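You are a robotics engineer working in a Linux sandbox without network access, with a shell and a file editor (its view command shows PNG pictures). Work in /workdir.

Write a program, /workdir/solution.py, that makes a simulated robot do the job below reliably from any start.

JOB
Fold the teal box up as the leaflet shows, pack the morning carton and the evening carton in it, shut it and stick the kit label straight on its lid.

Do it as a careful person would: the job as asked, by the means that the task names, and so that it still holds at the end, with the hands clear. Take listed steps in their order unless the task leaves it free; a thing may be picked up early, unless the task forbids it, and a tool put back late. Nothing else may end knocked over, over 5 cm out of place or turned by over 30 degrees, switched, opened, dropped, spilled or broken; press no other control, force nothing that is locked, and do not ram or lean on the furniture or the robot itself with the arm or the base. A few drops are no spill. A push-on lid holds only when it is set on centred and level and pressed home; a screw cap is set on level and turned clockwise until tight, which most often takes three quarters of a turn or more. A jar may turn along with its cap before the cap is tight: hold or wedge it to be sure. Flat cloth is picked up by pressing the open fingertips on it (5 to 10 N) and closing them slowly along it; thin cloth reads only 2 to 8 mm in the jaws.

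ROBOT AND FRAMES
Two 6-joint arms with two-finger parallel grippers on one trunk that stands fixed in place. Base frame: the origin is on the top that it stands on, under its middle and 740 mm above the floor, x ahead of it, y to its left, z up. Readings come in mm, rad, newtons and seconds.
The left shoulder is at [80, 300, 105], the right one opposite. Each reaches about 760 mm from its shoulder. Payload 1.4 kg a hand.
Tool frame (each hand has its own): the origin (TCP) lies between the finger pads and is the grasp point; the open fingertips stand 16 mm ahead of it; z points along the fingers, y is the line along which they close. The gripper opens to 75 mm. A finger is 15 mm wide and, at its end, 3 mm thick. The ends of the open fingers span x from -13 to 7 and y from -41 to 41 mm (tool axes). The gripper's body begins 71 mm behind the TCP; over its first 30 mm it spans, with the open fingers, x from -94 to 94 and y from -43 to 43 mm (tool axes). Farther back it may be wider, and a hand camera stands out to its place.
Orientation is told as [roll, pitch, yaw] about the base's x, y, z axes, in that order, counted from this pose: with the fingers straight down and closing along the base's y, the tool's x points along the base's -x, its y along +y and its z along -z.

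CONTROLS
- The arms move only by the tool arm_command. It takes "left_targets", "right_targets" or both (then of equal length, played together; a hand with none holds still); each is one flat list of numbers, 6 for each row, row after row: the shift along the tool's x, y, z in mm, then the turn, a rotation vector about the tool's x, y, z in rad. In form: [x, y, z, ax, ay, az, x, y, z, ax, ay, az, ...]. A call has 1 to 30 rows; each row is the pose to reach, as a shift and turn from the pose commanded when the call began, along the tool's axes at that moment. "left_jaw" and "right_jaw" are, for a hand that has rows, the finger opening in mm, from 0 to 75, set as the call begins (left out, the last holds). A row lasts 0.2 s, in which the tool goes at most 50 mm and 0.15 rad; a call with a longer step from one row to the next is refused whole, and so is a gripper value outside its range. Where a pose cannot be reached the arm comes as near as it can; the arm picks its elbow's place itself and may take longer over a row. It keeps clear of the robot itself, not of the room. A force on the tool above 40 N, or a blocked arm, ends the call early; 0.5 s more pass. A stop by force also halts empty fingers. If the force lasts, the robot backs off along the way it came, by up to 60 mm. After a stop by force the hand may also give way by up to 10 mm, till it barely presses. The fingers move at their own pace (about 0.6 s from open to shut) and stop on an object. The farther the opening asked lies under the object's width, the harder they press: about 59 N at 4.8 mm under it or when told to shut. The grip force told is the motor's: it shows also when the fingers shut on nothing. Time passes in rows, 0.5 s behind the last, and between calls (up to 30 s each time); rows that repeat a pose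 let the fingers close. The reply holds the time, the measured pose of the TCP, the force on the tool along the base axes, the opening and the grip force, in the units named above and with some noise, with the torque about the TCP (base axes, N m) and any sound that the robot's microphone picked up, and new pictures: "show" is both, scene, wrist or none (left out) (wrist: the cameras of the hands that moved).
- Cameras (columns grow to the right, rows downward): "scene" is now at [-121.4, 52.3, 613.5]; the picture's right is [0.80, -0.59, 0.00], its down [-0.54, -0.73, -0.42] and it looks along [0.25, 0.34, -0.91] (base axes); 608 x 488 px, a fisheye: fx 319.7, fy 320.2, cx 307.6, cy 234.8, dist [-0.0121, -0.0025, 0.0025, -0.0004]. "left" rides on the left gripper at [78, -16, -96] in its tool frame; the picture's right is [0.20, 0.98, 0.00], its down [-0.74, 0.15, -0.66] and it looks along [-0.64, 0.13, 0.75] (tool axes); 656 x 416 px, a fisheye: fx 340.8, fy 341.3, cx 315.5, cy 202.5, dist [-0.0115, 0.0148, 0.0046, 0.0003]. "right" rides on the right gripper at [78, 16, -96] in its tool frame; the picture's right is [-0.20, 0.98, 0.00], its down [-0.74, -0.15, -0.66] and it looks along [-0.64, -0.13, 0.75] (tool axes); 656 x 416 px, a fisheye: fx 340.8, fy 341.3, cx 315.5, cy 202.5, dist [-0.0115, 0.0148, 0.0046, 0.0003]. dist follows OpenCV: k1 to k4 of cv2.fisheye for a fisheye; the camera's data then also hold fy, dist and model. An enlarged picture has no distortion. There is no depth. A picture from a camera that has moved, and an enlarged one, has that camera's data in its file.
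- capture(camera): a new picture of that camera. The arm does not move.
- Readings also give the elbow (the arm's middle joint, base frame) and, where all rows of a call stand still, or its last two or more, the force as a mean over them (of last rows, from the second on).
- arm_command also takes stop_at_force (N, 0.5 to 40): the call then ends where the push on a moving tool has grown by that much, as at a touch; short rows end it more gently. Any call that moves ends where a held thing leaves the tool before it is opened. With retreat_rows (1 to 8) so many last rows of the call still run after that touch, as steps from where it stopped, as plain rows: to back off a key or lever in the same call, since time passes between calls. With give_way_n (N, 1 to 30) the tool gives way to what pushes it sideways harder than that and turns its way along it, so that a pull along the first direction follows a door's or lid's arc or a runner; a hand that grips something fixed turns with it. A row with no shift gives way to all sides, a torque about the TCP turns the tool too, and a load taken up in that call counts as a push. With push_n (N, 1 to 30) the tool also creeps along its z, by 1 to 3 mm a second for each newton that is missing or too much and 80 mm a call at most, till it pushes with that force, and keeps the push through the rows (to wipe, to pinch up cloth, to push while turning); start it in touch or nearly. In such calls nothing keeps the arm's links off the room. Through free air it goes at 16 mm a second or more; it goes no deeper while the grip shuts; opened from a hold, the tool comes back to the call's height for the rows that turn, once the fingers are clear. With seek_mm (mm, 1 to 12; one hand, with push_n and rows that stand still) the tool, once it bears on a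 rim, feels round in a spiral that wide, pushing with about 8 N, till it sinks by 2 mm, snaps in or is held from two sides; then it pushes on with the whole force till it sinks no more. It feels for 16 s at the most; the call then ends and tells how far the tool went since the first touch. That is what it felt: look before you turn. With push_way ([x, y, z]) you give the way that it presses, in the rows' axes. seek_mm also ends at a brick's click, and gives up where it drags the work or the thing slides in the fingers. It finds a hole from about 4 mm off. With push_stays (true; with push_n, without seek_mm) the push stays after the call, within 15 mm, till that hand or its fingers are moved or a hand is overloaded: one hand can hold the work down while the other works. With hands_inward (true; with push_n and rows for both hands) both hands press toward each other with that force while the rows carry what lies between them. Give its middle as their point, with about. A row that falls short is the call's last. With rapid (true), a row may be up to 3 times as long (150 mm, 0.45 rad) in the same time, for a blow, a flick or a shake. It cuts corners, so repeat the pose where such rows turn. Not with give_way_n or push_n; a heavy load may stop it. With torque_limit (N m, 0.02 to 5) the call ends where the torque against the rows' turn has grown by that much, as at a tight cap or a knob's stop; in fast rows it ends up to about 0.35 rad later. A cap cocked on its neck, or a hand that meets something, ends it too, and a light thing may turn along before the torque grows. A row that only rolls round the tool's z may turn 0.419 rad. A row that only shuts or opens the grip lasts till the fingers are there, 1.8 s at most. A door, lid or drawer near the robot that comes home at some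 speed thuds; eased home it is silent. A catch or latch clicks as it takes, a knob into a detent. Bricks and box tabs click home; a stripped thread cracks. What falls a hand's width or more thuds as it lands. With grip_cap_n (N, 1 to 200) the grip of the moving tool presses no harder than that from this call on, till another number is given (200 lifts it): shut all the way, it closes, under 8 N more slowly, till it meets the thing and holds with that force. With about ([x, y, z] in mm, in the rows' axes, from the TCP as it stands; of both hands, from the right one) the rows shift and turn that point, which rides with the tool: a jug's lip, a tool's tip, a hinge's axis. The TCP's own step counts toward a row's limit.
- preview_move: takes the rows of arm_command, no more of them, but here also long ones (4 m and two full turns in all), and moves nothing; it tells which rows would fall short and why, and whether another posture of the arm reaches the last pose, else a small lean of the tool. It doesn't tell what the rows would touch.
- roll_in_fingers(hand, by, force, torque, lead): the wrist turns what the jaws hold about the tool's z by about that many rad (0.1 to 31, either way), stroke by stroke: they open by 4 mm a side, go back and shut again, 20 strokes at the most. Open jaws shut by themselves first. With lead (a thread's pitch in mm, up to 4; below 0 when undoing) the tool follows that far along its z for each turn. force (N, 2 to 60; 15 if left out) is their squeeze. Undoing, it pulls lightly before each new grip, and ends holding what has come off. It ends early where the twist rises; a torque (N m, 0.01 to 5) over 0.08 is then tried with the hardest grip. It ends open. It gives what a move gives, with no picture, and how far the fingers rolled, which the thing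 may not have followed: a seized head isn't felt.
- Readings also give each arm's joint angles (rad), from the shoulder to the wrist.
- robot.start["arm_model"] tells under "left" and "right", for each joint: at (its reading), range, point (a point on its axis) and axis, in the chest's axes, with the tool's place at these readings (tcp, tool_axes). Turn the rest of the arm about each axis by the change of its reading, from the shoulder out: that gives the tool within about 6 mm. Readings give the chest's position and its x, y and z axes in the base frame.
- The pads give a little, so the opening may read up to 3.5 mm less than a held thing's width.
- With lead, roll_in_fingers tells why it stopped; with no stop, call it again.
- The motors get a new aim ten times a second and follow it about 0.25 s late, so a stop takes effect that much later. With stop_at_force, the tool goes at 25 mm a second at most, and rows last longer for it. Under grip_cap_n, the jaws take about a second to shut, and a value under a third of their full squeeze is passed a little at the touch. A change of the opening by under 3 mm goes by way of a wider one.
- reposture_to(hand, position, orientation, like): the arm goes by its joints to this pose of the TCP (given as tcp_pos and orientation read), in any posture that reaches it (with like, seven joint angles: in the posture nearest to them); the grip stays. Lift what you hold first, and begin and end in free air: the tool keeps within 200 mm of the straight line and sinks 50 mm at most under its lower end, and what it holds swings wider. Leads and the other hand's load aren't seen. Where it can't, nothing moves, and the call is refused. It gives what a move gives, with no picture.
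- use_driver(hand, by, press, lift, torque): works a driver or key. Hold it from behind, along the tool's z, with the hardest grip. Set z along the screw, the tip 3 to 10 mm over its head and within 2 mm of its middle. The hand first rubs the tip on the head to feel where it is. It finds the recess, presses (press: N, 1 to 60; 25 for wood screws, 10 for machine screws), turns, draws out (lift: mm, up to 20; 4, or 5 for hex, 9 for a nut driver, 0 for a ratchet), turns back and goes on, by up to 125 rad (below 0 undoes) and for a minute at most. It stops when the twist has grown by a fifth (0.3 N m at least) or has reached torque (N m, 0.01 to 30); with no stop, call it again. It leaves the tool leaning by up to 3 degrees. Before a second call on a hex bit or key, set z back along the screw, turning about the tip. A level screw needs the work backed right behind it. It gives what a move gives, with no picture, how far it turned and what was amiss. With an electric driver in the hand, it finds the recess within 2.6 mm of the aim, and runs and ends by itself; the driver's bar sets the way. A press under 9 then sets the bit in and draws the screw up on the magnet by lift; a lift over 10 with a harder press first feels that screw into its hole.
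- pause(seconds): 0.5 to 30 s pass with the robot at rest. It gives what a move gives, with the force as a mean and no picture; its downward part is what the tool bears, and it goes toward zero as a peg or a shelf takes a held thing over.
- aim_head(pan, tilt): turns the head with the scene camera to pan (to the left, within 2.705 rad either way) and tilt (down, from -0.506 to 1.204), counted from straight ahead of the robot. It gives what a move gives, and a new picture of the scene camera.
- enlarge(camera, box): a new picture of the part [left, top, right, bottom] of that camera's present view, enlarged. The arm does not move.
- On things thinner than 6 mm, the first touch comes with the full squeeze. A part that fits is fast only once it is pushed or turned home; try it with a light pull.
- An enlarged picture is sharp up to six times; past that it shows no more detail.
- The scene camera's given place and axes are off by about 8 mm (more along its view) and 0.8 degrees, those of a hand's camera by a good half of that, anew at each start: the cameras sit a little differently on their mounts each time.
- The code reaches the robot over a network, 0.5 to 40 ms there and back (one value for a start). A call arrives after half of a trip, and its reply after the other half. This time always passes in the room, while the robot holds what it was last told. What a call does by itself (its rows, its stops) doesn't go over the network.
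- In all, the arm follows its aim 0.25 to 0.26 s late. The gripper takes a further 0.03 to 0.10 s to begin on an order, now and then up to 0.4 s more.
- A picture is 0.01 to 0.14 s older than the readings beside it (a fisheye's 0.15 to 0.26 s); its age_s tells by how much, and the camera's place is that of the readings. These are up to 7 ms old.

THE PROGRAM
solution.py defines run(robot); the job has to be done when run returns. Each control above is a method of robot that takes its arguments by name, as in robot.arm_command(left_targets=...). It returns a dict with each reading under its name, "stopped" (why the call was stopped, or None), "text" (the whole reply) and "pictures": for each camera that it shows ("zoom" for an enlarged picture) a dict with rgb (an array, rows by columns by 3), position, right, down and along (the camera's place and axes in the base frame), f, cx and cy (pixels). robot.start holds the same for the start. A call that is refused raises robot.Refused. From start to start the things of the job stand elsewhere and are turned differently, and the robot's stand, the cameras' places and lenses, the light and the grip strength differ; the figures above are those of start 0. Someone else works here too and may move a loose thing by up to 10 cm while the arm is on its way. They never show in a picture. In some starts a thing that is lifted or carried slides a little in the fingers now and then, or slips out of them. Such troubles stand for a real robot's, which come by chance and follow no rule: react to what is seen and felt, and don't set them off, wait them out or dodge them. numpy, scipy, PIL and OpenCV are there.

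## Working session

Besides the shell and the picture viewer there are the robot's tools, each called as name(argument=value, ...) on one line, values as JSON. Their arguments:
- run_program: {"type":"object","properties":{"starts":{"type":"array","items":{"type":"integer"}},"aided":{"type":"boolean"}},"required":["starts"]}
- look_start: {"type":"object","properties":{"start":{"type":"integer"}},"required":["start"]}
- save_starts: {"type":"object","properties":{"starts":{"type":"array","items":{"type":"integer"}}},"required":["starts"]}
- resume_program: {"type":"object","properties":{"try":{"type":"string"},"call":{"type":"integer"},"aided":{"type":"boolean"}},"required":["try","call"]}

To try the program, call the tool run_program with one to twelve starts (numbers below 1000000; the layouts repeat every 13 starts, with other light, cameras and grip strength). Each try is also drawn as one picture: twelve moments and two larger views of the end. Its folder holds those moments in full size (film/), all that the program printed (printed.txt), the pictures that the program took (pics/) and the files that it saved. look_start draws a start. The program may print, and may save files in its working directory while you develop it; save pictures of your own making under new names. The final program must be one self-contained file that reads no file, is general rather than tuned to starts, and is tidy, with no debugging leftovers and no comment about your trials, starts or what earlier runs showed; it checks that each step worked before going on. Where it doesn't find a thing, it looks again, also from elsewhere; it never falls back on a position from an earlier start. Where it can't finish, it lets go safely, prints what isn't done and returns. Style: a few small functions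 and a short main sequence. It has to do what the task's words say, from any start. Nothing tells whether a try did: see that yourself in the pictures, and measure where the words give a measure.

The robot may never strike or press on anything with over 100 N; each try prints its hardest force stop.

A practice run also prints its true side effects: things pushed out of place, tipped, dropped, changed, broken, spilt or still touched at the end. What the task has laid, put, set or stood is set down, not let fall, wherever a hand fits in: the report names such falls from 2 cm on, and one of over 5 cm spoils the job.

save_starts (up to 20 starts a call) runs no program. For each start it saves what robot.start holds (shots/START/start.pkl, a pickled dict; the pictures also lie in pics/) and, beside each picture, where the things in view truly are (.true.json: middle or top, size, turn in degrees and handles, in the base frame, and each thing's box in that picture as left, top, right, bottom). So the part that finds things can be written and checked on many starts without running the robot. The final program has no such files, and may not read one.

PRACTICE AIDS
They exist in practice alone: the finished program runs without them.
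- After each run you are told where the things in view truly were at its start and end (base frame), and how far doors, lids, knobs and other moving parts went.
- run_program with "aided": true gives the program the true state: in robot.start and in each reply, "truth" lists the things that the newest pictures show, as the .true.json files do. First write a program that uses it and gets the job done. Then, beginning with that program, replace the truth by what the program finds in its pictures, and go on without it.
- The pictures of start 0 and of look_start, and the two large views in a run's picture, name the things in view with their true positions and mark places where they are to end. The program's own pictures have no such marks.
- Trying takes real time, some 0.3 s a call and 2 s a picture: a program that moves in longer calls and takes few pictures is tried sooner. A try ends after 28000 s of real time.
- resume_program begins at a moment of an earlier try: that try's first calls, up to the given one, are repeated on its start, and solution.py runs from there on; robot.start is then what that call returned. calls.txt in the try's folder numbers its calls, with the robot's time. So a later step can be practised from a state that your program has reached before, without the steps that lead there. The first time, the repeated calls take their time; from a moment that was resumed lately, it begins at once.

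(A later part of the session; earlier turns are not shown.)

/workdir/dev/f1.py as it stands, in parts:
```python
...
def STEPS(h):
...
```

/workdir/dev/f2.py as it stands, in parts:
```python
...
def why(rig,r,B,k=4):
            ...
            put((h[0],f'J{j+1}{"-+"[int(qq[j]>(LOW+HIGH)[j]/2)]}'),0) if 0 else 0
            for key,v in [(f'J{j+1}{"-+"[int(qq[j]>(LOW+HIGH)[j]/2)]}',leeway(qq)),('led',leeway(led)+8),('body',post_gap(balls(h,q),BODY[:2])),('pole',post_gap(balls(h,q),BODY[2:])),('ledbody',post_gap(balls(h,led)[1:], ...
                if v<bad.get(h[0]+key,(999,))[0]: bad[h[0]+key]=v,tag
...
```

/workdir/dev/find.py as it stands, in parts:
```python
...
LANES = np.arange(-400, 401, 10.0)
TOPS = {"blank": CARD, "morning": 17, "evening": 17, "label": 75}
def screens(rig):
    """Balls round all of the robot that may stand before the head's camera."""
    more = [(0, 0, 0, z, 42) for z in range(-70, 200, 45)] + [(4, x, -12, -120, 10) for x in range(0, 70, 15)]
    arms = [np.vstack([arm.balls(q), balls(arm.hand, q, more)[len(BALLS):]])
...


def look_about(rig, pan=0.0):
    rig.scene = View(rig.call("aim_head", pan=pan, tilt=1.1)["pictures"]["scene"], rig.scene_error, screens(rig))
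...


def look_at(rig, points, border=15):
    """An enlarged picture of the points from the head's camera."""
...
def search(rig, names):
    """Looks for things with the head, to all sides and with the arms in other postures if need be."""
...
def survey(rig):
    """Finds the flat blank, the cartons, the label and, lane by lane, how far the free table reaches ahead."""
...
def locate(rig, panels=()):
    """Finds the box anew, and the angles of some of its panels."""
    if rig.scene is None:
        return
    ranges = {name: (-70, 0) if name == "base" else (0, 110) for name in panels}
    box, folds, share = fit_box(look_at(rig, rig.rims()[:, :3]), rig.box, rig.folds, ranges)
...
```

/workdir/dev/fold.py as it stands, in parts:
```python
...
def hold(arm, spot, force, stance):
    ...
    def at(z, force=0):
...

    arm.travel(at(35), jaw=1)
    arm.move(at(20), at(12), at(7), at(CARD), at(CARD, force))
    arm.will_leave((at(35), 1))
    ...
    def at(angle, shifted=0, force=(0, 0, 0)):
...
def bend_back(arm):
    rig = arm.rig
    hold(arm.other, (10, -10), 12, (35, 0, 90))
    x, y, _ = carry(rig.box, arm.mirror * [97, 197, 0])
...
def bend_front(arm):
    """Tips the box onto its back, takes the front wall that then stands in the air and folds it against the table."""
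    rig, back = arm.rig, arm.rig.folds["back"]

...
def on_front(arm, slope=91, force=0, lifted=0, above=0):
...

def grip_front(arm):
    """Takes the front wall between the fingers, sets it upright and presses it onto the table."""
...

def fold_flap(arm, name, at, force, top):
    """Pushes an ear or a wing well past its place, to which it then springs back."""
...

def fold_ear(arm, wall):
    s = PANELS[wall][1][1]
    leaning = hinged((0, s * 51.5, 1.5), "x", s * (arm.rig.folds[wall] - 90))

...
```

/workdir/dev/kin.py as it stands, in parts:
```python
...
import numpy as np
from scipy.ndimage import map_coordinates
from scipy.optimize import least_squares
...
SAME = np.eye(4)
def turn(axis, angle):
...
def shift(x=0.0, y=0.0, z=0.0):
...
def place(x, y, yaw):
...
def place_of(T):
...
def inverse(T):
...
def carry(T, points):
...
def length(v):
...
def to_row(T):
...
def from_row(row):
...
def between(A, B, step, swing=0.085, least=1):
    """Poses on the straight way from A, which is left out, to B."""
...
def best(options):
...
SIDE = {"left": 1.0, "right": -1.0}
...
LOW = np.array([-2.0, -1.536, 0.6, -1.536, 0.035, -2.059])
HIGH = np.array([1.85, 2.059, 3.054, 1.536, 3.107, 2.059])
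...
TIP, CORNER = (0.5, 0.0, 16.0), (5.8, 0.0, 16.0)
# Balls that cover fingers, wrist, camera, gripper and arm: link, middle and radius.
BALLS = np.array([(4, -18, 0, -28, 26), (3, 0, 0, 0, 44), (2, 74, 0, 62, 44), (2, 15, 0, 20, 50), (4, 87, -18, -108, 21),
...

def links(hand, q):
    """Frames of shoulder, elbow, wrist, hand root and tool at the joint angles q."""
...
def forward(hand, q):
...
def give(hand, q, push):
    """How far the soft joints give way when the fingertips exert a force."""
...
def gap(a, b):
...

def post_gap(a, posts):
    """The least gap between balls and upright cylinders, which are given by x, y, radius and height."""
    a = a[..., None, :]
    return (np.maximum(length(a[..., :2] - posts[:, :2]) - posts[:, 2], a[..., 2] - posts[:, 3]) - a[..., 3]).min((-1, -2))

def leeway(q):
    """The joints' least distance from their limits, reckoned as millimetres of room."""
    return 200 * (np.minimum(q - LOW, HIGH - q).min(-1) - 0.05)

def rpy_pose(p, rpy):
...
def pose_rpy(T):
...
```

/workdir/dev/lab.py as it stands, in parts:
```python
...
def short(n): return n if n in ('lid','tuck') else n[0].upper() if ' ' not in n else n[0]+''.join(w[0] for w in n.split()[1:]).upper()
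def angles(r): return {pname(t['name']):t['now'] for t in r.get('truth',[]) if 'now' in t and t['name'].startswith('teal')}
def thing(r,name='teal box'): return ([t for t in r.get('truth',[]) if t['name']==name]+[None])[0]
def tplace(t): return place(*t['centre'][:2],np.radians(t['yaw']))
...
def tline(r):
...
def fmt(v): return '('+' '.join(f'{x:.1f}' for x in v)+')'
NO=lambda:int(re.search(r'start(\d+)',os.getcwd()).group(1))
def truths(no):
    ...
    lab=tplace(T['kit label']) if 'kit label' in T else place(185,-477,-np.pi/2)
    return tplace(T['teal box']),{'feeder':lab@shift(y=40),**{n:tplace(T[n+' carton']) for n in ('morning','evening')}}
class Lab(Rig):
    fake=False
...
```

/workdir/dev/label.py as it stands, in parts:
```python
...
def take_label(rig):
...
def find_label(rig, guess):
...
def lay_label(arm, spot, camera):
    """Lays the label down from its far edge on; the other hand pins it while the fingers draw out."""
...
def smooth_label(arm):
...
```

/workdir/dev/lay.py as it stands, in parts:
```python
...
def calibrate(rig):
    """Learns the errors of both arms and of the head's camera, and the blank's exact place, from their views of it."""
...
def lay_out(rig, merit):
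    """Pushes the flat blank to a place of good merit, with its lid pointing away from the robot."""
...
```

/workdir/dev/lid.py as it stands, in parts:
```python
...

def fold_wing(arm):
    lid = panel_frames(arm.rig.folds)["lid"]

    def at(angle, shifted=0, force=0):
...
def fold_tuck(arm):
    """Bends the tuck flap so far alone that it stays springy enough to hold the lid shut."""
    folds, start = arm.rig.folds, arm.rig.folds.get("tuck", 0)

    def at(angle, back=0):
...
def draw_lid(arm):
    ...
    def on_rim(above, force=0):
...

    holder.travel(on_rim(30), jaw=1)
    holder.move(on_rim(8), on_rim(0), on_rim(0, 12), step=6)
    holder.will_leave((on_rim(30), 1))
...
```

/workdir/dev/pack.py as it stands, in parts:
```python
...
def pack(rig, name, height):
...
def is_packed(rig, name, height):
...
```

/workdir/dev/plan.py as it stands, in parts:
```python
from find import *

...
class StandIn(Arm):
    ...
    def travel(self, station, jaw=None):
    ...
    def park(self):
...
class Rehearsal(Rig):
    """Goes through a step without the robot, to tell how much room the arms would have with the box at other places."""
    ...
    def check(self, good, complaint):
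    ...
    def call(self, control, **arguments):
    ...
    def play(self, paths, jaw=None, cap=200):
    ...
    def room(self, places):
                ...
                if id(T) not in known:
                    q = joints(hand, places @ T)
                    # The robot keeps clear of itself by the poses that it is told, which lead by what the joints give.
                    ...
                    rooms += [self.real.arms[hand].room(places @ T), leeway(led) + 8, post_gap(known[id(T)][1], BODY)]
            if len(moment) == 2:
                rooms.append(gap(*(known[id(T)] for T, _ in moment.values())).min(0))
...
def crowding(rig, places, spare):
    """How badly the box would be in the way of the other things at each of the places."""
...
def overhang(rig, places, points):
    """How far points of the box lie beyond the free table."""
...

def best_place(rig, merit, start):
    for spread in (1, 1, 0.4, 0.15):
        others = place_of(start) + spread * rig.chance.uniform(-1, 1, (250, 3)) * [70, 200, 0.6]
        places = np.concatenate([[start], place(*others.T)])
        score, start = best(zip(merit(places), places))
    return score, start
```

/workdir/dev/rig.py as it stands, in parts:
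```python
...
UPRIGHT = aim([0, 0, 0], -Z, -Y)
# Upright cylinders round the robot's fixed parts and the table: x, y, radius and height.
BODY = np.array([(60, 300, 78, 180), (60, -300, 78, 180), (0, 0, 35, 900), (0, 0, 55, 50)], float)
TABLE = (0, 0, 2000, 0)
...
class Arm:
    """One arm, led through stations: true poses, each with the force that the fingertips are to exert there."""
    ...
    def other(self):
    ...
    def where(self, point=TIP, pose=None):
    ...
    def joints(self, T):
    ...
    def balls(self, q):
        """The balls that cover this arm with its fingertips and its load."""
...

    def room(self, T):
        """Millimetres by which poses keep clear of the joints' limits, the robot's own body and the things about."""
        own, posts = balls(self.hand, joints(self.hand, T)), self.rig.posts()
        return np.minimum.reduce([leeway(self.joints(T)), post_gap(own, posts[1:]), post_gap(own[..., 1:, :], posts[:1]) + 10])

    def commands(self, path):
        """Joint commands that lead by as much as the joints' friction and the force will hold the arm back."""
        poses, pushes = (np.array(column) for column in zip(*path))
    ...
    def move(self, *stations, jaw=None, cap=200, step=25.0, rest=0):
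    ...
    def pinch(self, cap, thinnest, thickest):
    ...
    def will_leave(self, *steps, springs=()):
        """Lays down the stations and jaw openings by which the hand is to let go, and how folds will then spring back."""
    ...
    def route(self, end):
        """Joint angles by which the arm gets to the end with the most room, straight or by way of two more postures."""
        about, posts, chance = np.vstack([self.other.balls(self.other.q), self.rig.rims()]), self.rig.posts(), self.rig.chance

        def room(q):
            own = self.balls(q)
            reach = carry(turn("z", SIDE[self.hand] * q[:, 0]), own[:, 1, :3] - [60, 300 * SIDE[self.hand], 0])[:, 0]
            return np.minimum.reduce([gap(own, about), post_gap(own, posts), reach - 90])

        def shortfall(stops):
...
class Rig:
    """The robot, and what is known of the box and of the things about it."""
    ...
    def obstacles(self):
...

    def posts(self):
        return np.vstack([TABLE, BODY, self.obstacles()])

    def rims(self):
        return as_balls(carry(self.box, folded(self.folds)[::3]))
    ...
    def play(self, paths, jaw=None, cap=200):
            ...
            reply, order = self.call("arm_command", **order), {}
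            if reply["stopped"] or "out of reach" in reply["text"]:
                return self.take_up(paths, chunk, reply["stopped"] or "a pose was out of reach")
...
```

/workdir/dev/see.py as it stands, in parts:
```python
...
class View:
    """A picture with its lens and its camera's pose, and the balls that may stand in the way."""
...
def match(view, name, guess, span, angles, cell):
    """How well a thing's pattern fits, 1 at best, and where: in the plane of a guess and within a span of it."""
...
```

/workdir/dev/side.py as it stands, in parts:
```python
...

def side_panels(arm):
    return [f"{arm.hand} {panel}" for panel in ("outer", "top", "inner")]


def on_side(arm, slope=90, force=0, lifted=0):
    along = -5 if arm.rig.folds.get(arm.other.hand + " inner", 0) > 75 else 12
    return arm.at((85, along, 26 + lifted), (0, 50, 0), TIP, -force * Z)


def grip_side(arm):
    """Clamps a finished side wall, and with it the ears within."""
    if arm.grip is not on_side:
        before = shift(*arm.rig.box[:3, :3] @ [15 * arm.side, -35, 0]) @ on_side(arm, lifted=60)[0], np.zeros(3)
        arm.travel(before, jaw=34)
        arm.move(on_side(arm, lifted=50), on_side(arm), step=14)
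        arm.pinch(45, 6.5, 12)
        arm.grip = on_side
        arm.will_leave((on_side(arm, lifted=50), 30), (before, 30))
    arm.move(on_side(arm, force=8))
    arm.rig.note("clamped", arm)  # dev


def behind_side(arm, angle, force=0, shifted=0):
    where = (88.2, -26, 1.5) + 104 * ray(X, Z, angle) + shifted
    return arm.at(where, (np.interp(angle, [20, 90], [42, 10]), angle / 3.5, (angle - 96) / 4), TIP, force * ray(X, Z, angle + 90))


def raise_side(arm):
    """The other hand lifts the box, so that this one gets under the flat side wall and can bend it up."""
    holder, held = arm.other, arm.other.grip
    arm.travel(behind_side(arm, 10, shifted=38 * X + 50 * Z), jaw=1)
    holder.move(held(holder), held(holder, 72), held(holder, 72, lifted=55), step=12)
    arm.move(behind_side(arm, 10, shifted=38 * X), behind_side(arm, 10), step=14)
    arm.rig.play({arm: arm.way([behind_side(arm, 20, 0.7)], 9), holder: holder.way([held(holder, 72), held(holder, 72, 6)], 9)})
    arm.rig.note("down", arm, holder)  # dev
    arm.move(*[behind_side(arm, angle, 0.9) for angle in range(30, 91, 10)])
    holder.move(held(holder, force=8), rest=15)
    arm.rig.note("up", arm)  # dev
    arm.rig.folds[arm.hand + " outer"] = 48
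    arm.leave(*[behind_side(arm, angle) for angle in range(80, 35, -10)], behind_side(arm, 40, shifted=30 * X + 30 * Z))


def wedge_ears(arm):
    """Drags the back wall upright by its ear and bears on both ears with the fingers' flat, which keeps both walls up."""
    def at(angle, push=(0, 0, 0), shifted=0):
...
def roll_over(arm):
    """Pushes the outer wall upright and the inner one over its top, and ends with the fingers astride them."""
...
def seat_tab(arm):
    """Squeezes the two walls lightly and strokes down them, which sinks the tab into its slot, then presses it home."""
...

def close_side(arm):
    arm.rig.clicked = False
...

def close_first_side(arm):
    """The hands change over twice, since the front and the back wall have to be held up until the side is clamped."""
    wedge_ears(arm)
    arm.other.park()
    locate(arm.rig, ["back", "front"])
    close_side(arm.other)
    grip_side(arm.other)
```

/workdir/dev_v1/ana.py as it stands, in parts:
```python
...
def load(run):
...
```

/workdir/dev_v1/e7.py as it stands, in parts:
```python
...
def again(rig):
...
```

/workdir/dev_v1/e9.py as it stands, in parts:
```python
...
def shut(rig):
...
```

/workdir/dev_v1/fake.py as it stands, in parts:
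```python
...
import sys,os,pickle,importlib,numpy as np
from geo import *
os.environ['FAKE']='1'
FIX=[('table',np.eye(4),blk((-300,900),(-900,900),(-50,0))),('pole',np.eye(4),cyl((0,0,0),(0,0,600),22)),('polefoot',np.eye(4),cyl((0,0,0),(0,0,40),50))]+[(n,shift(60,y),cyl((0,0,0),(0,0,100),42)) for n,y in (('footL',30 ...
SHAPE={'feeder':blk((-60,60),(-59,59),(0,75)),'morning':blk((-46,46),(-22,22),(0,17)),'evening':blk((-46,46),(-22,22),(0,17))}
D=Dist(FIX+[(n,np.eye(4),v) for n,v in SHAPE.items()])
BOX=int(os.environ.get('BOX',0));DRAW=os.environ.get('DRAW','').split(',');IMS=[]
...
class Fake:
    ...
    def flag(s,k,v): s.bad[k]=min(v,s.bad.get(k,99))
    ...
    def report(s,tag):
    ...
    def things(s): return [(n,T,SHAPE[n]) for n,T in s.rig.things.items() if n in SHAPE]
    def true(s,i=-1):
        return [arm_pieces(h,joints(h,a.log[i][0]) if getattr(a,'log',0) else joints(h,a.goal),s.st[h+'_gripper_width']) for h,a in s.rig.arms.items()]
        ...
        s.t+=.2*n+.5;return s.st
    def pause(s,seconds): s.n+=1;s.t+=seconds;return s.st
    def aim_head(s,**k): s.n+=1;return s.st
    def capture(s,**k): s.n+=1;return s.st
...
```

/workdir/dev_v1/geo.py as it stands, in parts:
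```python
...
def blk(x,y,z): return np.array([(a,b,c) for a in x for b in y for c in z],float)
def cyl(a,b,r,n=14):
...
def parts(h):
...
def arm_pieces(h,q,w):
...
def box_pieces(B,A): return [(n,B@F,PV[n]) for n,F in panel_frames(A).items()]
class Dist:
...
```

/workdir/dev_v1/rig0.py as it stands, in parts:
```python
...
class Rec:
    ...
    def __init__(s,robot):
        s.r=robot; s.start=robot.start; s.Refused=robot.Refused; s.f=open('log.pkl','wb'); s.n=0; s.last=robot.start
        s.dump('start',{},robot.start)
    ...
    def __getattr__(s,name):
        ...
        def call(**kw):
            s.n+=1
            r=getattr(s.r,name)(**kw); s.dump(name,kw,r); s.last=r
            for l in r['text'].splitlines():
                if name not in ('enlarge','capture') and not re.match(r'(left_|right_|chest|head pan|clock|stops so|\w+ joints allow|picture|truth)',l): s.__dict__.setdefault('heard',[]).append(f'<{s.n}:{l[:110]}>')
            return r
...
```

```bash
cd /workdir/dev; python3 - <<'E'
s=open('kin.py').read()
a=s.index('# Balls that cover fingers');b=s.index('def links')
s=s[:a]+'''# Balls that cover the hand, the forearm and the upper arm: link, middle and radius.
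BALLS = np.array([(4, -18, 0, -28, 26), (3, 0, 0, 0, 37), (2, 74, 0, 68, 36), (2, 12, 0, 16, 44), (4, 82, -15, -107, 18),
                  (4, -44, 0, -115, 38), *((4, x, y, -74, r) for x, r in ((-77, 24), (-11, 30)) for y in (-25, 25)),
                  *((1, x, 0, 60, 40) for x in (65, 130, 195)), (1, 0, 0, 0, 55),
                  *((0, 0, 0, z, 41) for z in (200, 150, 100, 50)), (0, 0, 0, 0, 50)], float)
HAND_BALLS, UPPER_BALLS = np.s_[..., :10, :], np.s_[..., 14:19, :]
# The same for the arms' feet and for the head's mast: middle and radius.
BODY = np.array([*((60, y, z, r) for y in (300, -300) for z, r in ((70, 64), (0, 88))), (0, 0, 15, 55),
                 *((24 - 0.31 * z, 0, z, 28) for z in range(70, 400, 30))], float)


'''+s[b:]
s=s.replace('''def post_gap(''','''def body_gap(own):
    """The least gap between a hand and its own upper arm or the robot's fixed parts."""
    return np.minimum(gap(own[HAND_BALLS], own[UPPER_BALLS]), gap(own[HAND_BALLS], BODY))


def post_gap(''')
s=s.replace(".min(-1) - 0.05)",".min(-1) - 0.02)")
s=s.replace("a[..., 2] - posts[:, 3]) - a[..., 3]).min((-1, -2))","a[..., 2] - posts[:, 3]) - a[..., 3]).min((-1, -2), initial=999)")
open('kin.py','w').write(s)
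s=open('rig.py').read()
a=s.index('# Upright cylinders');b=s.index('BULKS =')
s=s[:a]+"# Upright cylinders round the things, in their own frames: x, y and radius. The label stands for its feeder.\n"+s[b:]
a=s.index('    def room(self, T)');b=s.index('    def commands')
s=s[:a]+'''    def room(self, T):
        """Millimetres by which poses keep clear of the joints' limits, the robot itself, the table and the things about."""
        q, own = self.joints(T), balls(self.hand, joints(self.hand, T))[HAND_BALLS]
        height = (own[..., 1:, 2] - own[..., 1:, 3]).min(-1)
        return np.min([leeway(q), body_gap(balls(self.hand, q)), post_gap(own, self.rig.obstacles()), height + 8], 0)

'''+s[b:]
s=s.replace('''        about, posts, chance = np.vstack([self.other.balls(self.other.q), self.rig.rims()]), self.rig.posts(), self.rig.chance

        def room(q):
            own = self.balls(q)
            reach = carry(turn("z", SIDE[self.hand] * q[:, 0]), own[:, 1, :3] - [60, 300 * SIDE[self.hand], 0])[:, 0]
            return np.minimum.reduce([gap(own, about), post_gap(own, posts), reach - 90])
''','''        about, chance = np.vstack([self.other.balls(self.other.q), self.rig.rims()]), self.rig.chance
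        posts = np.vstack([self.rig.obstacles(), (0, 0, 2000, 0)])

        def room(q):
            own = self.balls(q)
            return np.min([gap(own, about), post_gap(own, posts), body_gap(own)], 0)
''')
s=s.replace('''    def posts(self):
        return np.vstack([TABLE, BODY, self.obstacles()])

''','')
s=s.replace('''            if reply["stopped"] or "out of reach" in reply["text"]:''','''            if reply["stopped"] or re.search(rf"out of reach.*: row (\\d+, )*{len(chunk)} \\(", reply["text"]):''')
open('rig.py','w').write(s)
s=open('find.py').read()
a=s.index('    more = [(0');b=s.index('def look_about')
s=s[:a]+'''    return np.vstack([arm.balls(joints(arm.hand, arm.pose)) for arm in rig.arms.values()] + [BODY[BODY[:, 2] > 0]]) + [0, 0, 0, 7]


'''+s[b:]
open('find.py','w').write(s)
s=open('plan.py').read()
a=s.index('                    q = joints(hand');b=s.index('            if len(moment) == 2')
s=s[:a]+'''                    arm = self.real.arms[hand]
                    q = arm.joints(places @ T)
                    # The robot keeps clear of itself by the poses that it is told, which lead by what the joints give.
                    led = q + give(hand, q, places[..., :3, :3] @ push)
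                    own = balls(hand, np.stack([joints(hand, places @ T), led]))
                    known[id(T)] = own[HAND_BALLS]
                    rooms += [arm.room(places @ T), leeway(led) + 12, body_gap(own[1])]
'''+s[b:]
open('plan.py','w').write(s)
s=open('f2.py').read()
s=s.replace("('led',leeway(led)+8),('body',post_gap(balls(h,q),BODY[:2])),('pole',post_gap(balls(h,q),BODY[2:])),('ledbody',post_gap(balls(h,led)[1:],BODY)+.1),('table',post_gap(balls(h,q)[1:],np.array([TABLE]))+10)","('led',leeway(led)+12),('pole' if gap(balls(h,q)[:10],BODY[4:])==body_gap(balls(h,q)) else 'body',min(body_gap(balls(h,q)),body_gap(balls(h,led)))),('table',(balls(h,q)[1:10,2]-balls(h,q)[1:10,3]).min()+8)").replace("[:,1:])","[:,:10])").replace("post_gap(balls(h,q),rig","post_gap(balls(h,q)[:10],rig")
open('f2.py','w').write(s)
s=open('lab.py').read()
s=s.replace("{'feeder':lab@shift(y=40),**{n:tplace(T[n+' carton']) for","{'label':lab@shift(z=75),**{n:tplace(T[n+' carton'])@shift(z=17) for")
open('lab.py','w').write(s)
E
cat > f3.py <<'E'
"""best room per step and layout"""
from f2 import *
EDGE=[350,305,320,320,405,315,405,300,315,322,367,405,320]
def layout(no):
    rig=Rig(R);rig.box,rig.things=truths(no);rig.borders=0*LANES+EDGE[no]
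    if no in (4,6,11):
        c={4:-45,6:-45,11:-225}[no];rig.borders[abs(LANES-c)>160]=520;rig.walls=[(x+50,y,50,220) for x,y in zip(rig.borders[::3],LANES[::3]) if x<480]
    return rig
def merit(rig,r,flat=False):
    return lambda P:np.minimum(r.room(P),15)-crowding(rig,P,8)-3*np.maximum(overhang(rig,P,[(-88,51,0),(88,51,0)])+(25 if flat else 0),0)-.02*abs(P[...,1,3])
if __name__=='__main__':
    for no in map(int,sys.argv[1].split(',')):
        rig=layout(no)
        for n in sys.argv[2].split(',') if sys.argv[2:] else STEPS('left'):
            o=f'{no} {n}';ss=[]
            for h in SIDE:
                f,rig.folds=STEPS(h)[n];r=Rehearsal(rig,h,f)
                s,B=best_place(rig,merit(rig,r,n in('back','front')),place(220,rig.box[1,3]/2,-1.57));ss+=[s];o+=f' | {h[0]} {s:.0f} {np.round(place_of(B)*[1,1,57.3]).astype(int)} c{crowding(rig,B,8):.0f} '+(why(rig,r,B,2) if s<6 else '')
            if min(ss)<6: print(o,flush=True)
E
(python3 f3.py 7,0,4 > /tmp/a.txt &  python3 f3.py 8,1 > /tmp/b.txt; wait; cat /tmp/a.txt /tmp/b.txt)
```

```text
0 tuck | l 3 [239   0 -65] c0 lJ3+ 3 fold_tuck:28; rthing 8 grip_side:20 | r 15 [289  20 -83] c0 
4 back | l 6 [232 194 -60] c0 rthing 10 hold:12 | r 14 [ 108  -22 -107] c0 
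4 back2 | l 15 [182  -8 -78] c0  | r 2 [167  12 -84] c2 lbody 3 hold:12; rbody 4 follow:20
8 front | l 11 [ 167 -195  -79] c0  | r 5 [ 183 -141 -136] c0 rbody 6 bend_front:105; rJ4+ 9 bend_front:101
8 back2 | l 11 [ 195 -191  -79] c0  | r -8 [ 203 -138 -131] c0 rbody -7 sweep_back:64; rJ1+ 1 follow:20
8 fear | l -26 [ 261 -201  -90] c0 rbody -24 grip_front:121; rJ6- -8 grip_front:121 | r -11 [ 204 -105 -147] c0 lthing -8 grip_front:122; rJ1+ 3 fold_flap:136
8 bear | l 2 [ 213 -168 -149] c0 rbody 4 grip_front:129; rpole 6 grip_front:121 | r 11 [ 230 -188  -66] c0 
8 raise | l -4 [ 216 -104 -132] c0 rpole -3 grip_front:121; rbody -1 raise_side:42 | r -8 [ 248 -203 -101] c0 rbody -5 raise_side:41; rJ4+ -3 raise_side:36
8 side1 | l -2 [ 242 -226  -82] c0 lthing 2 roll_over:79; rbody 4 wedge_ears:57 | r -51 [ 226 -160 -116] c0 rbody -49 grip_front:129; rJ6+ -32 grip_side:19
8 raise2 | l -29 [ 162 -293  -86] c0 rbody -23 grip_side:24; lJ3- -23 raise_side:41 | r 10 [ 261 -135  -91] c0 
8 side2 | l -6 [ 236 -160 -109] c0 rbody -4 grip_side:19; rJ4+ -2 grip_side:19 | r 8 [ 243 -112  -74] c0 
8 tuck | l 13 [206 -80 -94] c0  | r -41 [243 -86 -99] c0 rbody -41 fold_tuck:28; rJ3+ -38 fold_tuck:28
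8 shut | l 13 [237 -83 -75] c0  | r 3 [ 225 -111  -66] c0 lthing 5 draw_lid:56; lpole 7 draw_lid:56
1 fear | l 2 [ 250 -118  -88] c0 rbody 4 grip_front:121 | r 13 [ 241 -121  -81] c0 
1 raise | l -3 [ 210  -34 -130] c0 rpole -1 grip_front:121; lJ4+ -0 raise_side:36 | r 8 [ 237 -119  -84] c0 
1 side1 | l -1 [249 -86 -88] c0 lthing 1 roll_over:79; rJ3+ 10 wedge_ears:57 | r -7 [ 253 -119  -89] c0 rbody -6 grip_side:24; lthing 4 wedge_ears:57
1 raise2 | l -11 [ 229 -150 -109] c0 rJ4+ -8 grip_side:19; lthing -8 raise_side:38 | r 14 [245 -74 -85] c0 
1 tuck | l 14 [244 -58 -88] c0  | r -16 [ 219   -6 -107] c0 rJ3+ -16 fold_tuck:28; lthing -12 grip_side:20
```

```bash
cd /workdir/dev; python3 - <<'E'
s=open('fold.py').read()
a=s.index('def grip_front');b=s.index('def fold_flap')
s=s[:a]+'''def on_side(arm, slope=90, force=0, lifted=0):
    along = -5 if arm.rig.folds.get(arm.other.hand + " inner", 0) > 75 else 12
    return arm.at((85, along, 26 + lifted), (0, 50, 0), TIP, -force * Z)


def grip_front(arm):
    """Takes the front wall between the fingers, sets it upright and presses it onto the table."""
    slope = min(arm.rig.folds["front"] + 2, 90)
    arm.travel(on_front(arm, slope, above=50), jaw=50)
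    arm.move(on_front(arm, slope), step=14)
    arm.pinch(40, 1, 6)
    arm.grip, arm.rig.folds["front"], rest = on_front, 90, max(slope, 66)
    arm.will_leave((on_front(arm, rest), 0), (on_front(arm, rest, above=50), 30), springs={"front": rest - 4})
    if slope < 66:
        arm.move(on_front(arm, 100, 6), rest=20)
    arm.move(on_front(arm), on_front(arm, force=8))
    arm.rig.note("gripped", arm, point=CORNER)  # dev


def grip_side(arm):
    """Clamps a finished side wall, and with it the ears within."""
    before = shift(*arm.rig.box[:3, :3] @ [15 * arm.side, -35, 0]) @ on_side(arm, lifted=60)[0], 0 * Z
    arm.travel(before, jaw=34)
    arm.move(on_side(arm, lifted=50), on_side(arm), step=14)
    arm.pinch(45, 6.5, 12)
    arm.grip = on_side
    arm.will_leave((on_side(arm, lifted=50), 30), (before, 30))
    arm.move(on_side(arm, force=8))
    arm.rig.note("clamped", arm)  # dev


def take_hold(arm, grip):
    if arm.grip is not grip:
        arm.rig.park()
        locate(arm.rig)
        (grip_front if grip is on_front else grip_side)(arm)
        locate(arm.rig)


'''+s[b:]
s=s.replace('''def fold_ear(arm, wall):
''','''def fold_ear(arm, wall):
    take_hold(arm.other, on_front)
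''')
s=s.replace('''    arm.travel(at(35), jaw=1)
''','''    arm.other.park()
    arm.travel(at(35), jaw=1)
''')
open('fold.py','w').write(s)
s=open('side.py').read()
a=s.index('def on_side');b=s.index('def behind_side')
s=s[:a]+s[b:]
s=s.replace('''def side_panels(arm):
    return [f"{arm.hand} {panel}" for''','''def side_panels(hand):
    return [f"{hand} {panel}" for''').replace("side_panels(arm)","side_panels(arm.hand)")
s=s.replace('''    holder, held = arm.other, arm.other.grip
''','''    holder, held = arm.other, on_side if arm.rig.folds.get(arm.other.hand + " inner") else on_front
    take_hold(holder, held)
''')
a=s.index('def close_side')
s=s[:a]+'''def close_first_side(arm):
    """The hands change over twice, since the front and the back wall have to be held up until the side is clamped."""
    take_hold(arm, on_front)
    wedge_ears(arm.other)
    arm.park()
    locate(arm.rig)
    roll_over(arm)
    seat_tab(arm)
    grip_side(arm)


def close_second_side(arm):
    take_hold(arm.other, on_side)
    roll_over(arm)
    seat_tab(arm)
'''
s=s.replace('''    rig = arm.rig
    rig.folds.update(dict''','''    rig, rig.clicked = arm.rig, False
    rig.folds.update(dict''').replace("rig, rig.clicked = arm.rig, False","rig = arm.rig\n    rig.clicked = False")
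open('side.py','w').write(s)
s=open('lid.py').read()
s=s.replace('''def fold_wing(arm):
''','''def fold_wing(arm):
    take_hold(arm.other, on_side)
''').replace('''hold the lid shut."""
''','''hold the lid shut."""
    take_hold(arm.other, on_side)
''').replace('''    holder.travel(on_rim(30), jaw=1)
''','''    arm.rig.park()
    locate(arm.rig)
    holder.travel(on_rim(30), jaw=1)
''')
open('lid.py','w').write(s)
s=open('find.py').read()
s=s.replace('''    ranges = {name''','''    panels = dict.fromkeys([wall for wall in ("back", "front") if rig.folds.get(wall)] + list(panels))
    ranges = {name''').replace('"""Finds the box anew, and the angles of some of its panels."""','"""Finds the box anew, with the angles of its standing walls and of some more panels."""')
open('find.py','w').write(s)
s=open('plan.py').read()
s=s.replace('''def best_place(''','''def judge(rig, hand, step, spare=8):
    """A function that tells how good places of the box are for a step: by the room, up to 15, less what speaks against them."""
    rehearsal = Rehearsal(rig, hand, step)

    def merit(places):
        over = overhang(rig, places, [(-70, 51.5, 0), (70, 51.5, 0)]) + spare
        return np.minimum(rehearsal.room(places), 15) - crowding(rig, places, 8) - 2 * np.maximum(over, 0)

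    return merit


def best_place(''')
s=s.replace('''        score, start = best(zip(merit(places), places))
    return score, start''','''        score, found = best(zip(merit(places) - length(place_of(inverse(start) @ places) * [0.02, 0.02, 3]), places))
    return score, found''').replace("        others = place_of(start) +","        others = place_of(found) +").replace("[[start], place","[[found], place").replace('''def best_place(rig, merit, start):
''','''def best_place(rig, merit, start):
    """The best merit that a random search finds not needlessly far from a start, and its place."""
    found = start
''')
open('plan.py','w').write(s)
E
cat > main.py <<'E'
from label import *

# ---- The job ----


def slide_box(rig, goal, hand):
    """Slides the box to a goal in whichever grip gets it farthest, by preference that hand's."""
    for _ in range(2):
        places, options = np.array([rig.box] + between(rig.box, goal, 10)), []
        for arm in rig.arms.values():
            for grip in [on_front] + [on_side] * int(rig.folds.get(arm.hand + " outer", 0) > 80):
                room = Rehearsal(rig, arm.hand, lambda stand_in: take_hold(stand_in, grip)).room(places)
                last = np.argmax(np.minimum(room, 3) + np.linspace(0, 1, len(places)))
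                liking = 2 if arm.grip is grip else 5 * min(room[0] - 3, 0) + (arm.hand == hand) + 0.5 * (grip is on_side)
                options.append((30 * last / len(places) + liking, arm, grip, places[last]))
        _, arm, grip, reached = best(options)
        take_hold(arm, grip)
        arm.move(grip(arm, lifted=2))
        rig.box = reached
        arm.move(grip(arm, lifted=2), grip(arm, force=8), step=12)
        rig.note(f"slid {place_of(reached) * [1, 1, 57.3]}", arm)  # dev
        locate(rig)
        if np.allclose(reached, goal):
            break


def perform(rig, step, hands, panels):
    """Takes a step with the hand that has most room for it, if need be with the box at a better place."""
    merits = {hand: judge(rig, hand, step) for hand in hands}
    score, hand = best((merit(rig.box), hand) for hand, merit in merits.items())
    rig.note(f">> {step.__name__} {hand} {score:.0f}")  # dev
    if score < 8 and rig.folds.get("front"):
        better, goal, other = best((*best_place(rig, merit, rig.box), hand) for hand, merit in merits.items())
        rig.note(f"better {other} {better:.0f} {place_of(goal) * [1, 1, 57.3]}")  # dev
        if better > score + 3:
            hand = other
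            slide_box(rig, goal, rig.arms[hand].other.hand)
    step(rig.arms[hand])
    for arm in (rig.arms[hand], rig.arms[hand].other):
        if not arm.grip:
            arm.park()
    locate(rig, panels)
    rig.save(rig.stage)  # dev


def fold(rig, panel, least, step):
    """Folds a panel unless it stands at an angle already, and once more if it springs back too far."""
    for slack in (0, 4):
        if rig.folds.get(panel, 0) < least - slack:
            perform(rig, step, [hand for hand in SIDE if hand in panel] or SIDE, [panel])
    rig.check(rig.folds[panel] > least - 12, f"the {panel} panel springs back")


def get_bearings(rig):
    survey(rig)
    calibrate(rig)


def fold_walls(rig):
    if not rig.folds.get("back"):
        merits = [[judge(rig, hand, step, 35) for hand in SIDE] for step in (bend_back, bend_front)]
        lay_out(rig, lambda places: np.max([[merit(places) for merit in pair] for pair in merits], 1).min(0))
        rig.save(rig.stage)  # dev
    fold(rig, "back", 35, bend_back)
    fold(rig, "front", 35, bend_front)
    fold(rig, "back", 68, raise_back)


def first_hand(rig):
    """The hand on whose side the box had better be closed first."""
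    def worst(hand, other):
        return min(best_place(rig, judge(rig, *task), rig.box)[0]
                   for task in ((hand, raise_side), (hand, close_first_side), (other, close_second_side)))

    return max(itertools.permutations(SIDE), key=lambda hands: worst(*hands))


def fold_ears(rig, hand):
    fold(rig, hand + " front ear", 78, fold_front_ear)
    fold(rig, hand + " back ear", 78, fold_back_ear)


def fold_side(rig, hand, close):
    if rig.folds.get(hand + " outer", 0) < 30:
        fold_ears(rig, hand)
        fold(rig, hand + " outer", 36, raise_side)
    perform(rig, close, [hand], [hand + " outer"])
    rig.check(rig.folds[hand + " outer"] > 75, f"the {hand} side springs open")


def pack_carton(rig, name, height):
    rig.park()
    if name in rig.things or not is_packed(rig, name, height):
        pack(rig, name, height)
        rig.park()
        rig.check(is_packed(rig, name, height), f"the {name} carton is not in the box")


def shut_box(rig):
    if rig.folds.get("lid", 0) < 40:
        for hand in SIDE:
            fold(rig, hand + " wing", 86, fold_wing)
        fold(rig, "tuck", 45, fold_tuck)
    perform(rig, shut_lid, SIDE, ["lid"])
    rig.check(rig.folds["back"] + rig.folds["lid"] > 172, "the lid springs open")


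def stick_label(rig):
    arm, spot, camera = take_label(rig)
    locate(rig)
    target = lay_label(arm, spot, camera)
    smooth_label(arm)
    rig.park()
    find_label(rig, target)


def let_go(rig):
    """Gets both hands clear, whatever has just stopped them."""
    for _ in range(4):
        try:
            for arm in rig.arms.values():
                arm.load = 0
            return rig.park()
        except Trouble as trouble:
            rig.note(f"while letting go: {trouble}")  # dev
            continue


def persist(rig, stage, *arguments, panels=(), tries=4):
    """Does a stage of the job; after a mishap it lets go, looks at the box and at these panels and takes the stage up again."""
    if rig.skip(stage, arguments): return  # dev
    for tried in range(tries):
        try:
            if tried and rig.borders is not None:
                locate(rig, panels)
            return stage(rig, *arguments)
        except Trouble as trouble:
            rig.failed(trouble)  # dev
            let_go(rig)
            if tried == tries - 1:
                raise


def run(robot):
    rig = Rig(robot)
    persist(rig, get_bearings)
    persist(rig, fold_walls, panels=["base", "back", "front"], tries=6)
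    first, second = first_hand(rig)
    first, second = rig.__dict__.setdefault("order", (first, second))  # dev
    persist(rig, fold_ears, second, panels=[f"{second} {wall} ear" for wall in ("front", "back")])
    for hand, close in ((first, close_first_side), (second, close_second_side)):
        persist(rig, fold_side, hand, close, panels=side_panels(hand) + [f"{hand} {wall} ear" for wall in ("front", "back")], tries=6)
    persist(rig, pack_carton, "morning", CARD)
    persist(rig, pack_carton, "evening", CARD + TOPS["morning"])
    persist(rig, shut_box, panels=["lid", "tuck", "left wing", "right wing"])
    persist(rig, stick_label)
E
sed -i 's/    rig, back = arm.rig, arm.rig.folds\["back"\]/    rig, back = arm.rig, arm.rig.folds.get("back") or 45/' fold.py
cat > build.py <<'E'
"""build.py: joins the modules into dev/whole.py (with dev lines) and dev/final.py (without)"""
import re
MODS='kin box see cal rig find plan lay fold side pack lid label main'.split()
def build(dev):
    tops,parts=[],[]
    for m in MODS:
        L=[]
        for l in open(f'/workdir/dev/{m}.py').read().split('\n'):
            if re.match(r'from \w+ import \*',l) or (l.endswith('# dev') and not dev): continue
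            if re.match(r'(import|from) ',l): tops.append(l.replace('  # top',''))
            else: L.append(l)
        parts.append('\n'.join(L).strip('\n'))
    key=lambda l:(l.startswith('from'),l)
    std=sorted((l for l in set(tops) if not re.search('cv2|numpy|scipy',l)),key=key);ext=sorted(set(tops)-set(std),key=key)
    head='"""Folds the teal box up, packs the two cartons in it, shuts it and sticks the kit label on its lid."""\n'
    s=head+'\n'.join(std)+'\n\n'+'\n'.join(ext)+'\n\n'+'\n\n\n'.join(parts)+'\n'
    return re.sub(r'\n\n\n+(?=    )','\n\n',s)
open('/workdir/dev/whole.py','w').write(build(True));open('/workdir/dev/final.py','w').write(build(False))
E
sed -i 's/^from scipy.ndimage import map_coordinates/from scipy.ndimage import map_coordinates, median_filter/' kin.py; sed -i '/import median_filter/d' find.py
python3 - <<'E'
s=open('/workdir/dev/lab.py').read()
s=s.replace("from find import *","import whole\nfrom whole import *")
a=s.index('class Lab')
s=s[:a]+'''class Stop(Exception): pass
class Lab(Rig):
    fake=False;upto='';troubles=0;most=2;limit=9e9
    def __init__(s,robot):
        super().__init__(robot if s.fake else Rec(robot)); s.out=open('out.txt','w');s.stage=0;s.true={};s.gauge=SAME;s.t0=time.time();Lab.one=s
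        if s.fake: robot.rig=s
        if robot.start['clock']>0.5:
            d=pickle.load(open(min(glob.glob(f'/workdir/dev/saves/{NO()}_*.pkl'),key=lambda f:abs(float(f.split('_')[-1][:-4])-robot.start['clock'])),'rb'));s.robot.n=d.pop('n')
            for h,a in d.pop('arms').items(): s.arms[h].__dict__.update(a);s.arms[h].hear(robot.start)
            s.__dict__.update(d);s.skipping=True;s.troubles=0
    def skip(s,stage,args):
        name=stage.__name__+''.join('_'+a for a in args if isinstance(a,str))
        if getattr(s,'skipping',0) and name!=s.stage: return True
        s.skipping=False;s.stage=name;s.save(name)
        if s.upto and name.startswith(s.upto): raise Stop
    def failed(s,e):
        import traceback;print('TROUBLE',str(e)[:230],[t.name for t in traceback.extract_tb(e.__traceback__)[2:] if t.name not in('perform','fold','check','play','take_up')],file=s.out,flush=True);s.note('then',*s.arms.values());s.troubles+=1
        if s.fake: print('TROUBLE',e)
        if s.troubles>s.most:
            if not s.fake: s.robot.capture(camera='scene');look_at(s,s.rims()[:,:3])
            raise Stop
    def note(rig,tag,*arms,point=TIP,box=False):
        o=''
        if rig.fake: rig.robot.report(tag)
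        for a in arms:
            I=inverse(rig.box);w=a.where(point)
            o+=f'{a.hand[0]}:{fmt(w)} e{fmt(w-a.where(point,a.goal))} F{fmt(a.mirror*(I[:3,:3]@a.felt))} w{a.width:.1f} '
        if box:
            B,F,q,P=rig.fitted;T=rig.robot.angles;o+=f'q{q:.2f} B{fmt(place_of(B)*[1,1,57.3])} '
            if rig.robot.box: o+=f'err{fmt(place_of(inverse(rig.gauge@tplace(rig.robot.box))@B)*[1,1,57.3])} '
            o+=' '.join(f'{short(k)}{F[k]:.0f}'+(f'/{T[k]:.0f}' if k in T else '') for k in P)
        print(f'[{rig.robot.n}]',tag,o,tline(rig.state) if arms else '',*rig.robot.__dict__.pop('heard',[]),file=rig.out,flush=True)
    def save(s,name):
        if s.fake or s.robot.n in (0,getattr(s,'saved',0)) and name==getattr(s,'savedname',name): return
        if s.gauge is SAME and s.robot.box and s.borders is not None: s.gauge=s.box@inverse(tplace(s.robot.box));print('gauge',fmt(place_of(s.gauge)*[1,1,57.3]),file=s.out)
        s.call('pause',seconds=.5);s.saved,s.savedname=s.robot.n,name
        d={k:v for k,v in s.__dict__.items() if k not in ('robot','state','arms','out','t0')};d['n']=s.robot.n
        d['scene']=View(s.scene.lens,s.scene_error)
        d['arms']={h:{k:v for k,v in a.__dict__.items() if k!='rig'} for h,a in s.arms.items()}
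        pickle.dump(d,open(f'{s.state["clock"]:.1f}.save','wb'));print(f'=== call {s.robot.n} t={s.state["clock"]:.0f} real={time.time()-s.t0:.0f} {name}',file=s.out,flush=True)
        if time.time()-s.t0>s.limit: raise Stop
def run(robot,upto='',most=2,limit=9e9):
    whole.Rig=Lab;Lab.upto,Lab.most,Lab.limit=upto,most,limit
    try: whole.run(robot);print('END',file=Lab.one.out,flush=True)
    except Stop: pass
    except Exception:
        import traceback;traceback.print_exc(file=Lab.one.out);Lab.one.out.flush()
        if Lab.fake: raise
'''
open('/workdir/dev/lab.py','w').write(s)
s=open('/workdir/dev/rig0.py').read()
s=s.replace("s.n=0; s.last=robot.start","s.n=0; s.last=robot.start; s.angles={}; s.box=None")
s=s.replace("s.dump(name,kw,r); s.last=r\n","s.dump(name,kw,r); s.last=r\n            import lab; s.angles.update(lab.angles(r)); s.box=lab.thing(r) or s.box\n")
open('/workdir/dev/rig0.py','w').write(s)
s=open('/workdir/dev/fake.py').read()
s=s.replace("from geo import *","from geo import *\nimport whole,lab")
s=s.replace("cyl((0,0,0),(0,0,600),22)","cyl((10,0,30),(-160,0,600),22)")
a=s.index("    def true(s");b=s.index("    def pause")
s=s[:a]+'''    def true(s,Q=None): return [arm_pieces(h,joints(h,(Q or {}).get(h,a.goal)),s.st[h+'_gripper_width']) for h,a in s.rig.arms.items()]
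    def set(s,h,T):
        s.T[h]=T;s.st=dict(s.st);T=forward(h,s.rig.arms[h].wanted);s.st[h+'_tcp_pos']=T[:3,3];s.st[h+'_orientation']=pose_rpy(T)
    def reposture_to(s,hand,position,orientation):
        s.n+=1;s.t+=1.3;s.set(hand,rpy_pose(position,orientation));return s.st
    def watch(s,paths):
        for i in range(0,max(map(len,paths.values())),1+FAST):
            Q={a.hand:p[min(i,len(p)-1)][0] for a,p in paths.items()};P=s.true(Q)
            for d,a,b in D.near(*P,5)[:1]: s.flag('ARMS '+a[:3]+'/'+b[:3],d)
            for h,p in zip(SIDE,P):
                if h not in Q: continue
                q=s.rig.arms[h].joints(Q[h]);m=np.minimum(q-LOW,HIGH-q)
                if m.min()<.02: s.flag(f'LIMIT {h} J{1+m.argmin()}',m.min())
                for d,a,b in D.near(p[3:],FIX+s.things()+p[:1],4):
                    if not (b=='table' and a[1]=='f' and a[3] in '01'): s.flag(a[:4]+'/'+b,d)
                if BOX:
                    for d,a,b in D.near(p[3:],box_pieces(s.rig.box,s.rig.folds),2):
                        if not (a[1]=='f' and a[3]=='0' and BOX==1): s.flag(a[:3]+'/'+b,d)
    def arm_command(s,**k):
        s.n+=1;n=max(len(k.get(h+'_targets',[])) for h in SIDE)//6
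        for h in SIDE:
            if h+'_jaw' in k: s.st[h+'_gripper_width']=k[h+'_jaw']
            if h+'_targets' in k:
                P=[s.T[h]@from_row(r) for r in np.reshape(k[h+'_targets'],(-1,6))]
                for a,b in zip([s.T[h]]+P,P):
                    r=to_row(inverse(a)@b)
                    if np.linalg.norm(r[:3])>50 or np.linalg.norm(r[3:])>.15: s.flag('STEP '+h,-np.linalg.norm(r[3:]))
                s.set(h,P[-1])
        s.t+=.2*n+.5;return s.st
'''+s[b:]
a=s.index("if __name__")
s=s[:a]+'''FAST=1
EDGE=[350,305,320,320,405,315,405,300,315,322,367,405,320]
def setup(rig,no):
    rig.box,rig.things=lab.truths(no);rig.borders=0*whole.LANES+EDGE[no]
    if no in (4,6,11):
        c={4:-45,6:-45,11:-225}[no];rig.borders[abs(whole.LANES-c)>160]=520;rig.walls=[(x+50,y,50,220) for x,y in zip(rig.borders[::3],whole.LANES[::3]) if x<480]
if __name__=='__main__':
    W=whole;lab.Lab.fake=True;play=W.Rig.play;check=W.Rig.check
    def played(r,paths,*a,**k): play(r,paths,*a,**k);r.robot.watch(paths)
    lab.Lab.play=played;lab.Lab.check=lambda r,g,c:check(r,g or any(w in c for w in('grasp missed','click','slipped','blocked')),c)
    V=type('V',(),{'score':1});W.get_bearings.__code__=(lambda rig:survey(rig)).__code__
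    W.survey=lambda rig:(setup(rig,rig.robot.no),rig.park());W.locate=lambda *a:None;W.Arm.look=lambda a:V;W.look_at=lambda *a:V;W.recognise=lambda v,n,g,*a:g
    if not os.environ.get('LAY'):
        def lay(rig,merit): s,rig.box=W.best_place(rig,merit,place(190,rig.box[1,3]/2,-np.pi/2));rig.note(f'goal {s:.0f} {place_of(rig.box)*[1,1,57.3]}')
        W.lay_out=lay
    for no in (range(13) if sys.argv[1]=='all' else map(int,sys.argv[1].split(','))):
        os.makedirs(f'/tmp/fake_start{no}',exist_ok=True);os.chdir(f'/tmp/fake_start{no}')
        f=Fake(no);lab.run(f,*sys.argv[2:3],most=0)
        f.report('end');print(no,'calls',f.n,'time',round(f.t),'box',place_of(f.rig.box))
    if IMS:
        from mont import mont;mont(IMS,4,400)
'''
s=s.replace("SHAPE={'feeder':blk((-60,60),(-59,59),(0,75)),'morning':blk((-46,46),(-22,22),(0,17)),'evening':blk((-46,46),(-22,22),(0,17))}","SHAPE={'label':blk((-60,60),(-19,99),(-75,0)),'morning':blk((-46,46),(-22,22),(-17,0)),'evening':blk((-46,46),(-22,22),(-17,0))}")
open('/workdir/dev/fake.py','w').write(s)
E
cat > use.sh <<'E'
#!/bin/sh
# use.sh UPTO MOST_TROUBLES REAL_LIMIT: builds, points solution.py at the lab and gathers the saved stages
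cd /workdir/dev; python3 build.py
printf 'import sys; sys.path.insert(0,"/workdir/dev")\nimport %s as m\ndef run(robot): m.run(robot,"%s",%s,%s)\n' ${MOD:-lab} "$1" ${2:-2} ${3:-9e9} > /workdir/solution.py
for f in /workdir/runs/0[6-9]*/*.save /workdir/runs/[1-9]*/*.save; do [ -f $f ] && cp -u $f /workdir/dev/saves/$(echo $f | sed 's/.*start\([0-9]*\)[^/]*\/\(.*\).save/\1_\2.pkl/'); done; true
E
python3 build.py; wc final.py; time python3 fake.py 10; grep -E '>>|better|slid|goal|grasp|tight' /tmp/fake_start10/out.txt | cut -c1-70
```

```text
 1784 11020 83358 final.py
10 [83] follow 41.0 [-0.7  0.7  0.3]: Rcam/Rupper 3.6
10 [122] wedged: LIMIT left J4 -2.4, STEP left -0.25
10 [199] >> fold_wing left 15: LIMIT right J4 -1.9, STEP right -0.22
10 calls 281 time 779 box [286.5 -20.   -1.7]
[4] goal 15 [190. -10. -90.]  
[4] >> bend_back left 15  
[18] >> bend_front left 15  
[27] >> raise_back left 10  
[41] >> fold_front_ear left -23  
[41] better left 14 [226.3  -1.8 -91.5]  
[48] slid [226.3  -1.8 -91.5] l:(54.9 -50.1 37.2) e(-2.7 0.8 2.3) F(-0
[64] >> fold_back_ear left 15  
[72] >> fold_front_ear right 9  
[88] >> fold_back_ear right 15  
[96] >> raise_side right -3  
[96] better right 14 [241.3  13.8 -83.3]  
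[98] slid [241.3  13.8 -83.3] l:(54.8 -50.2 37.3) e(-2.8 0.7 2.4) F(-0
[106] >> close_first_side right -26  
[106] better right 14 [269.8  -1.6 -89.7]  
[108] slid [269.8  -1.6 -89.7] l:(55.0 -50.0 37.3) e(-2.6 0.9 2.4) F(-
[116] tight route 9 l:(385.0 63.3 208.7) e(-0.0 -0.1 -0.0) F(0.0 0.0 -
[149] >> raise_side left -28  
[149] better left 14 [ 290.8  -17.9 -104.5]  
[151] slid [ 290.8  -17.9 -104.5] r:(84.3 14.8 29.3) e(-0.7 2.8 3.3) F
[159] >> close_second_side left 11  
[179] grasp 22 right  
[183] tight route 17 r:(438.3 24.6 60.0) e(-0.0 -0.0 0.0) F(-0.0 0.0 0
[189] grasp 24 right  
[199] >> fold_wing left 15  
[211] >> fold_wing right 15  
[225] >> fold_tuck right -11  
[225] better left 15 [286.5 -20.  -97.4]  
[227] slid [286.5 -20.  -97.4] l:(84.2 -2.1 29.8) e(-0.8 2.9 3.8) F(0.
[242] >> shut_lid left 15  
[262] grasp 72 left [ 15. -33.  90.] 45  
real	0m27.606s
user	0m27.636s
sys	0m0.072s
```

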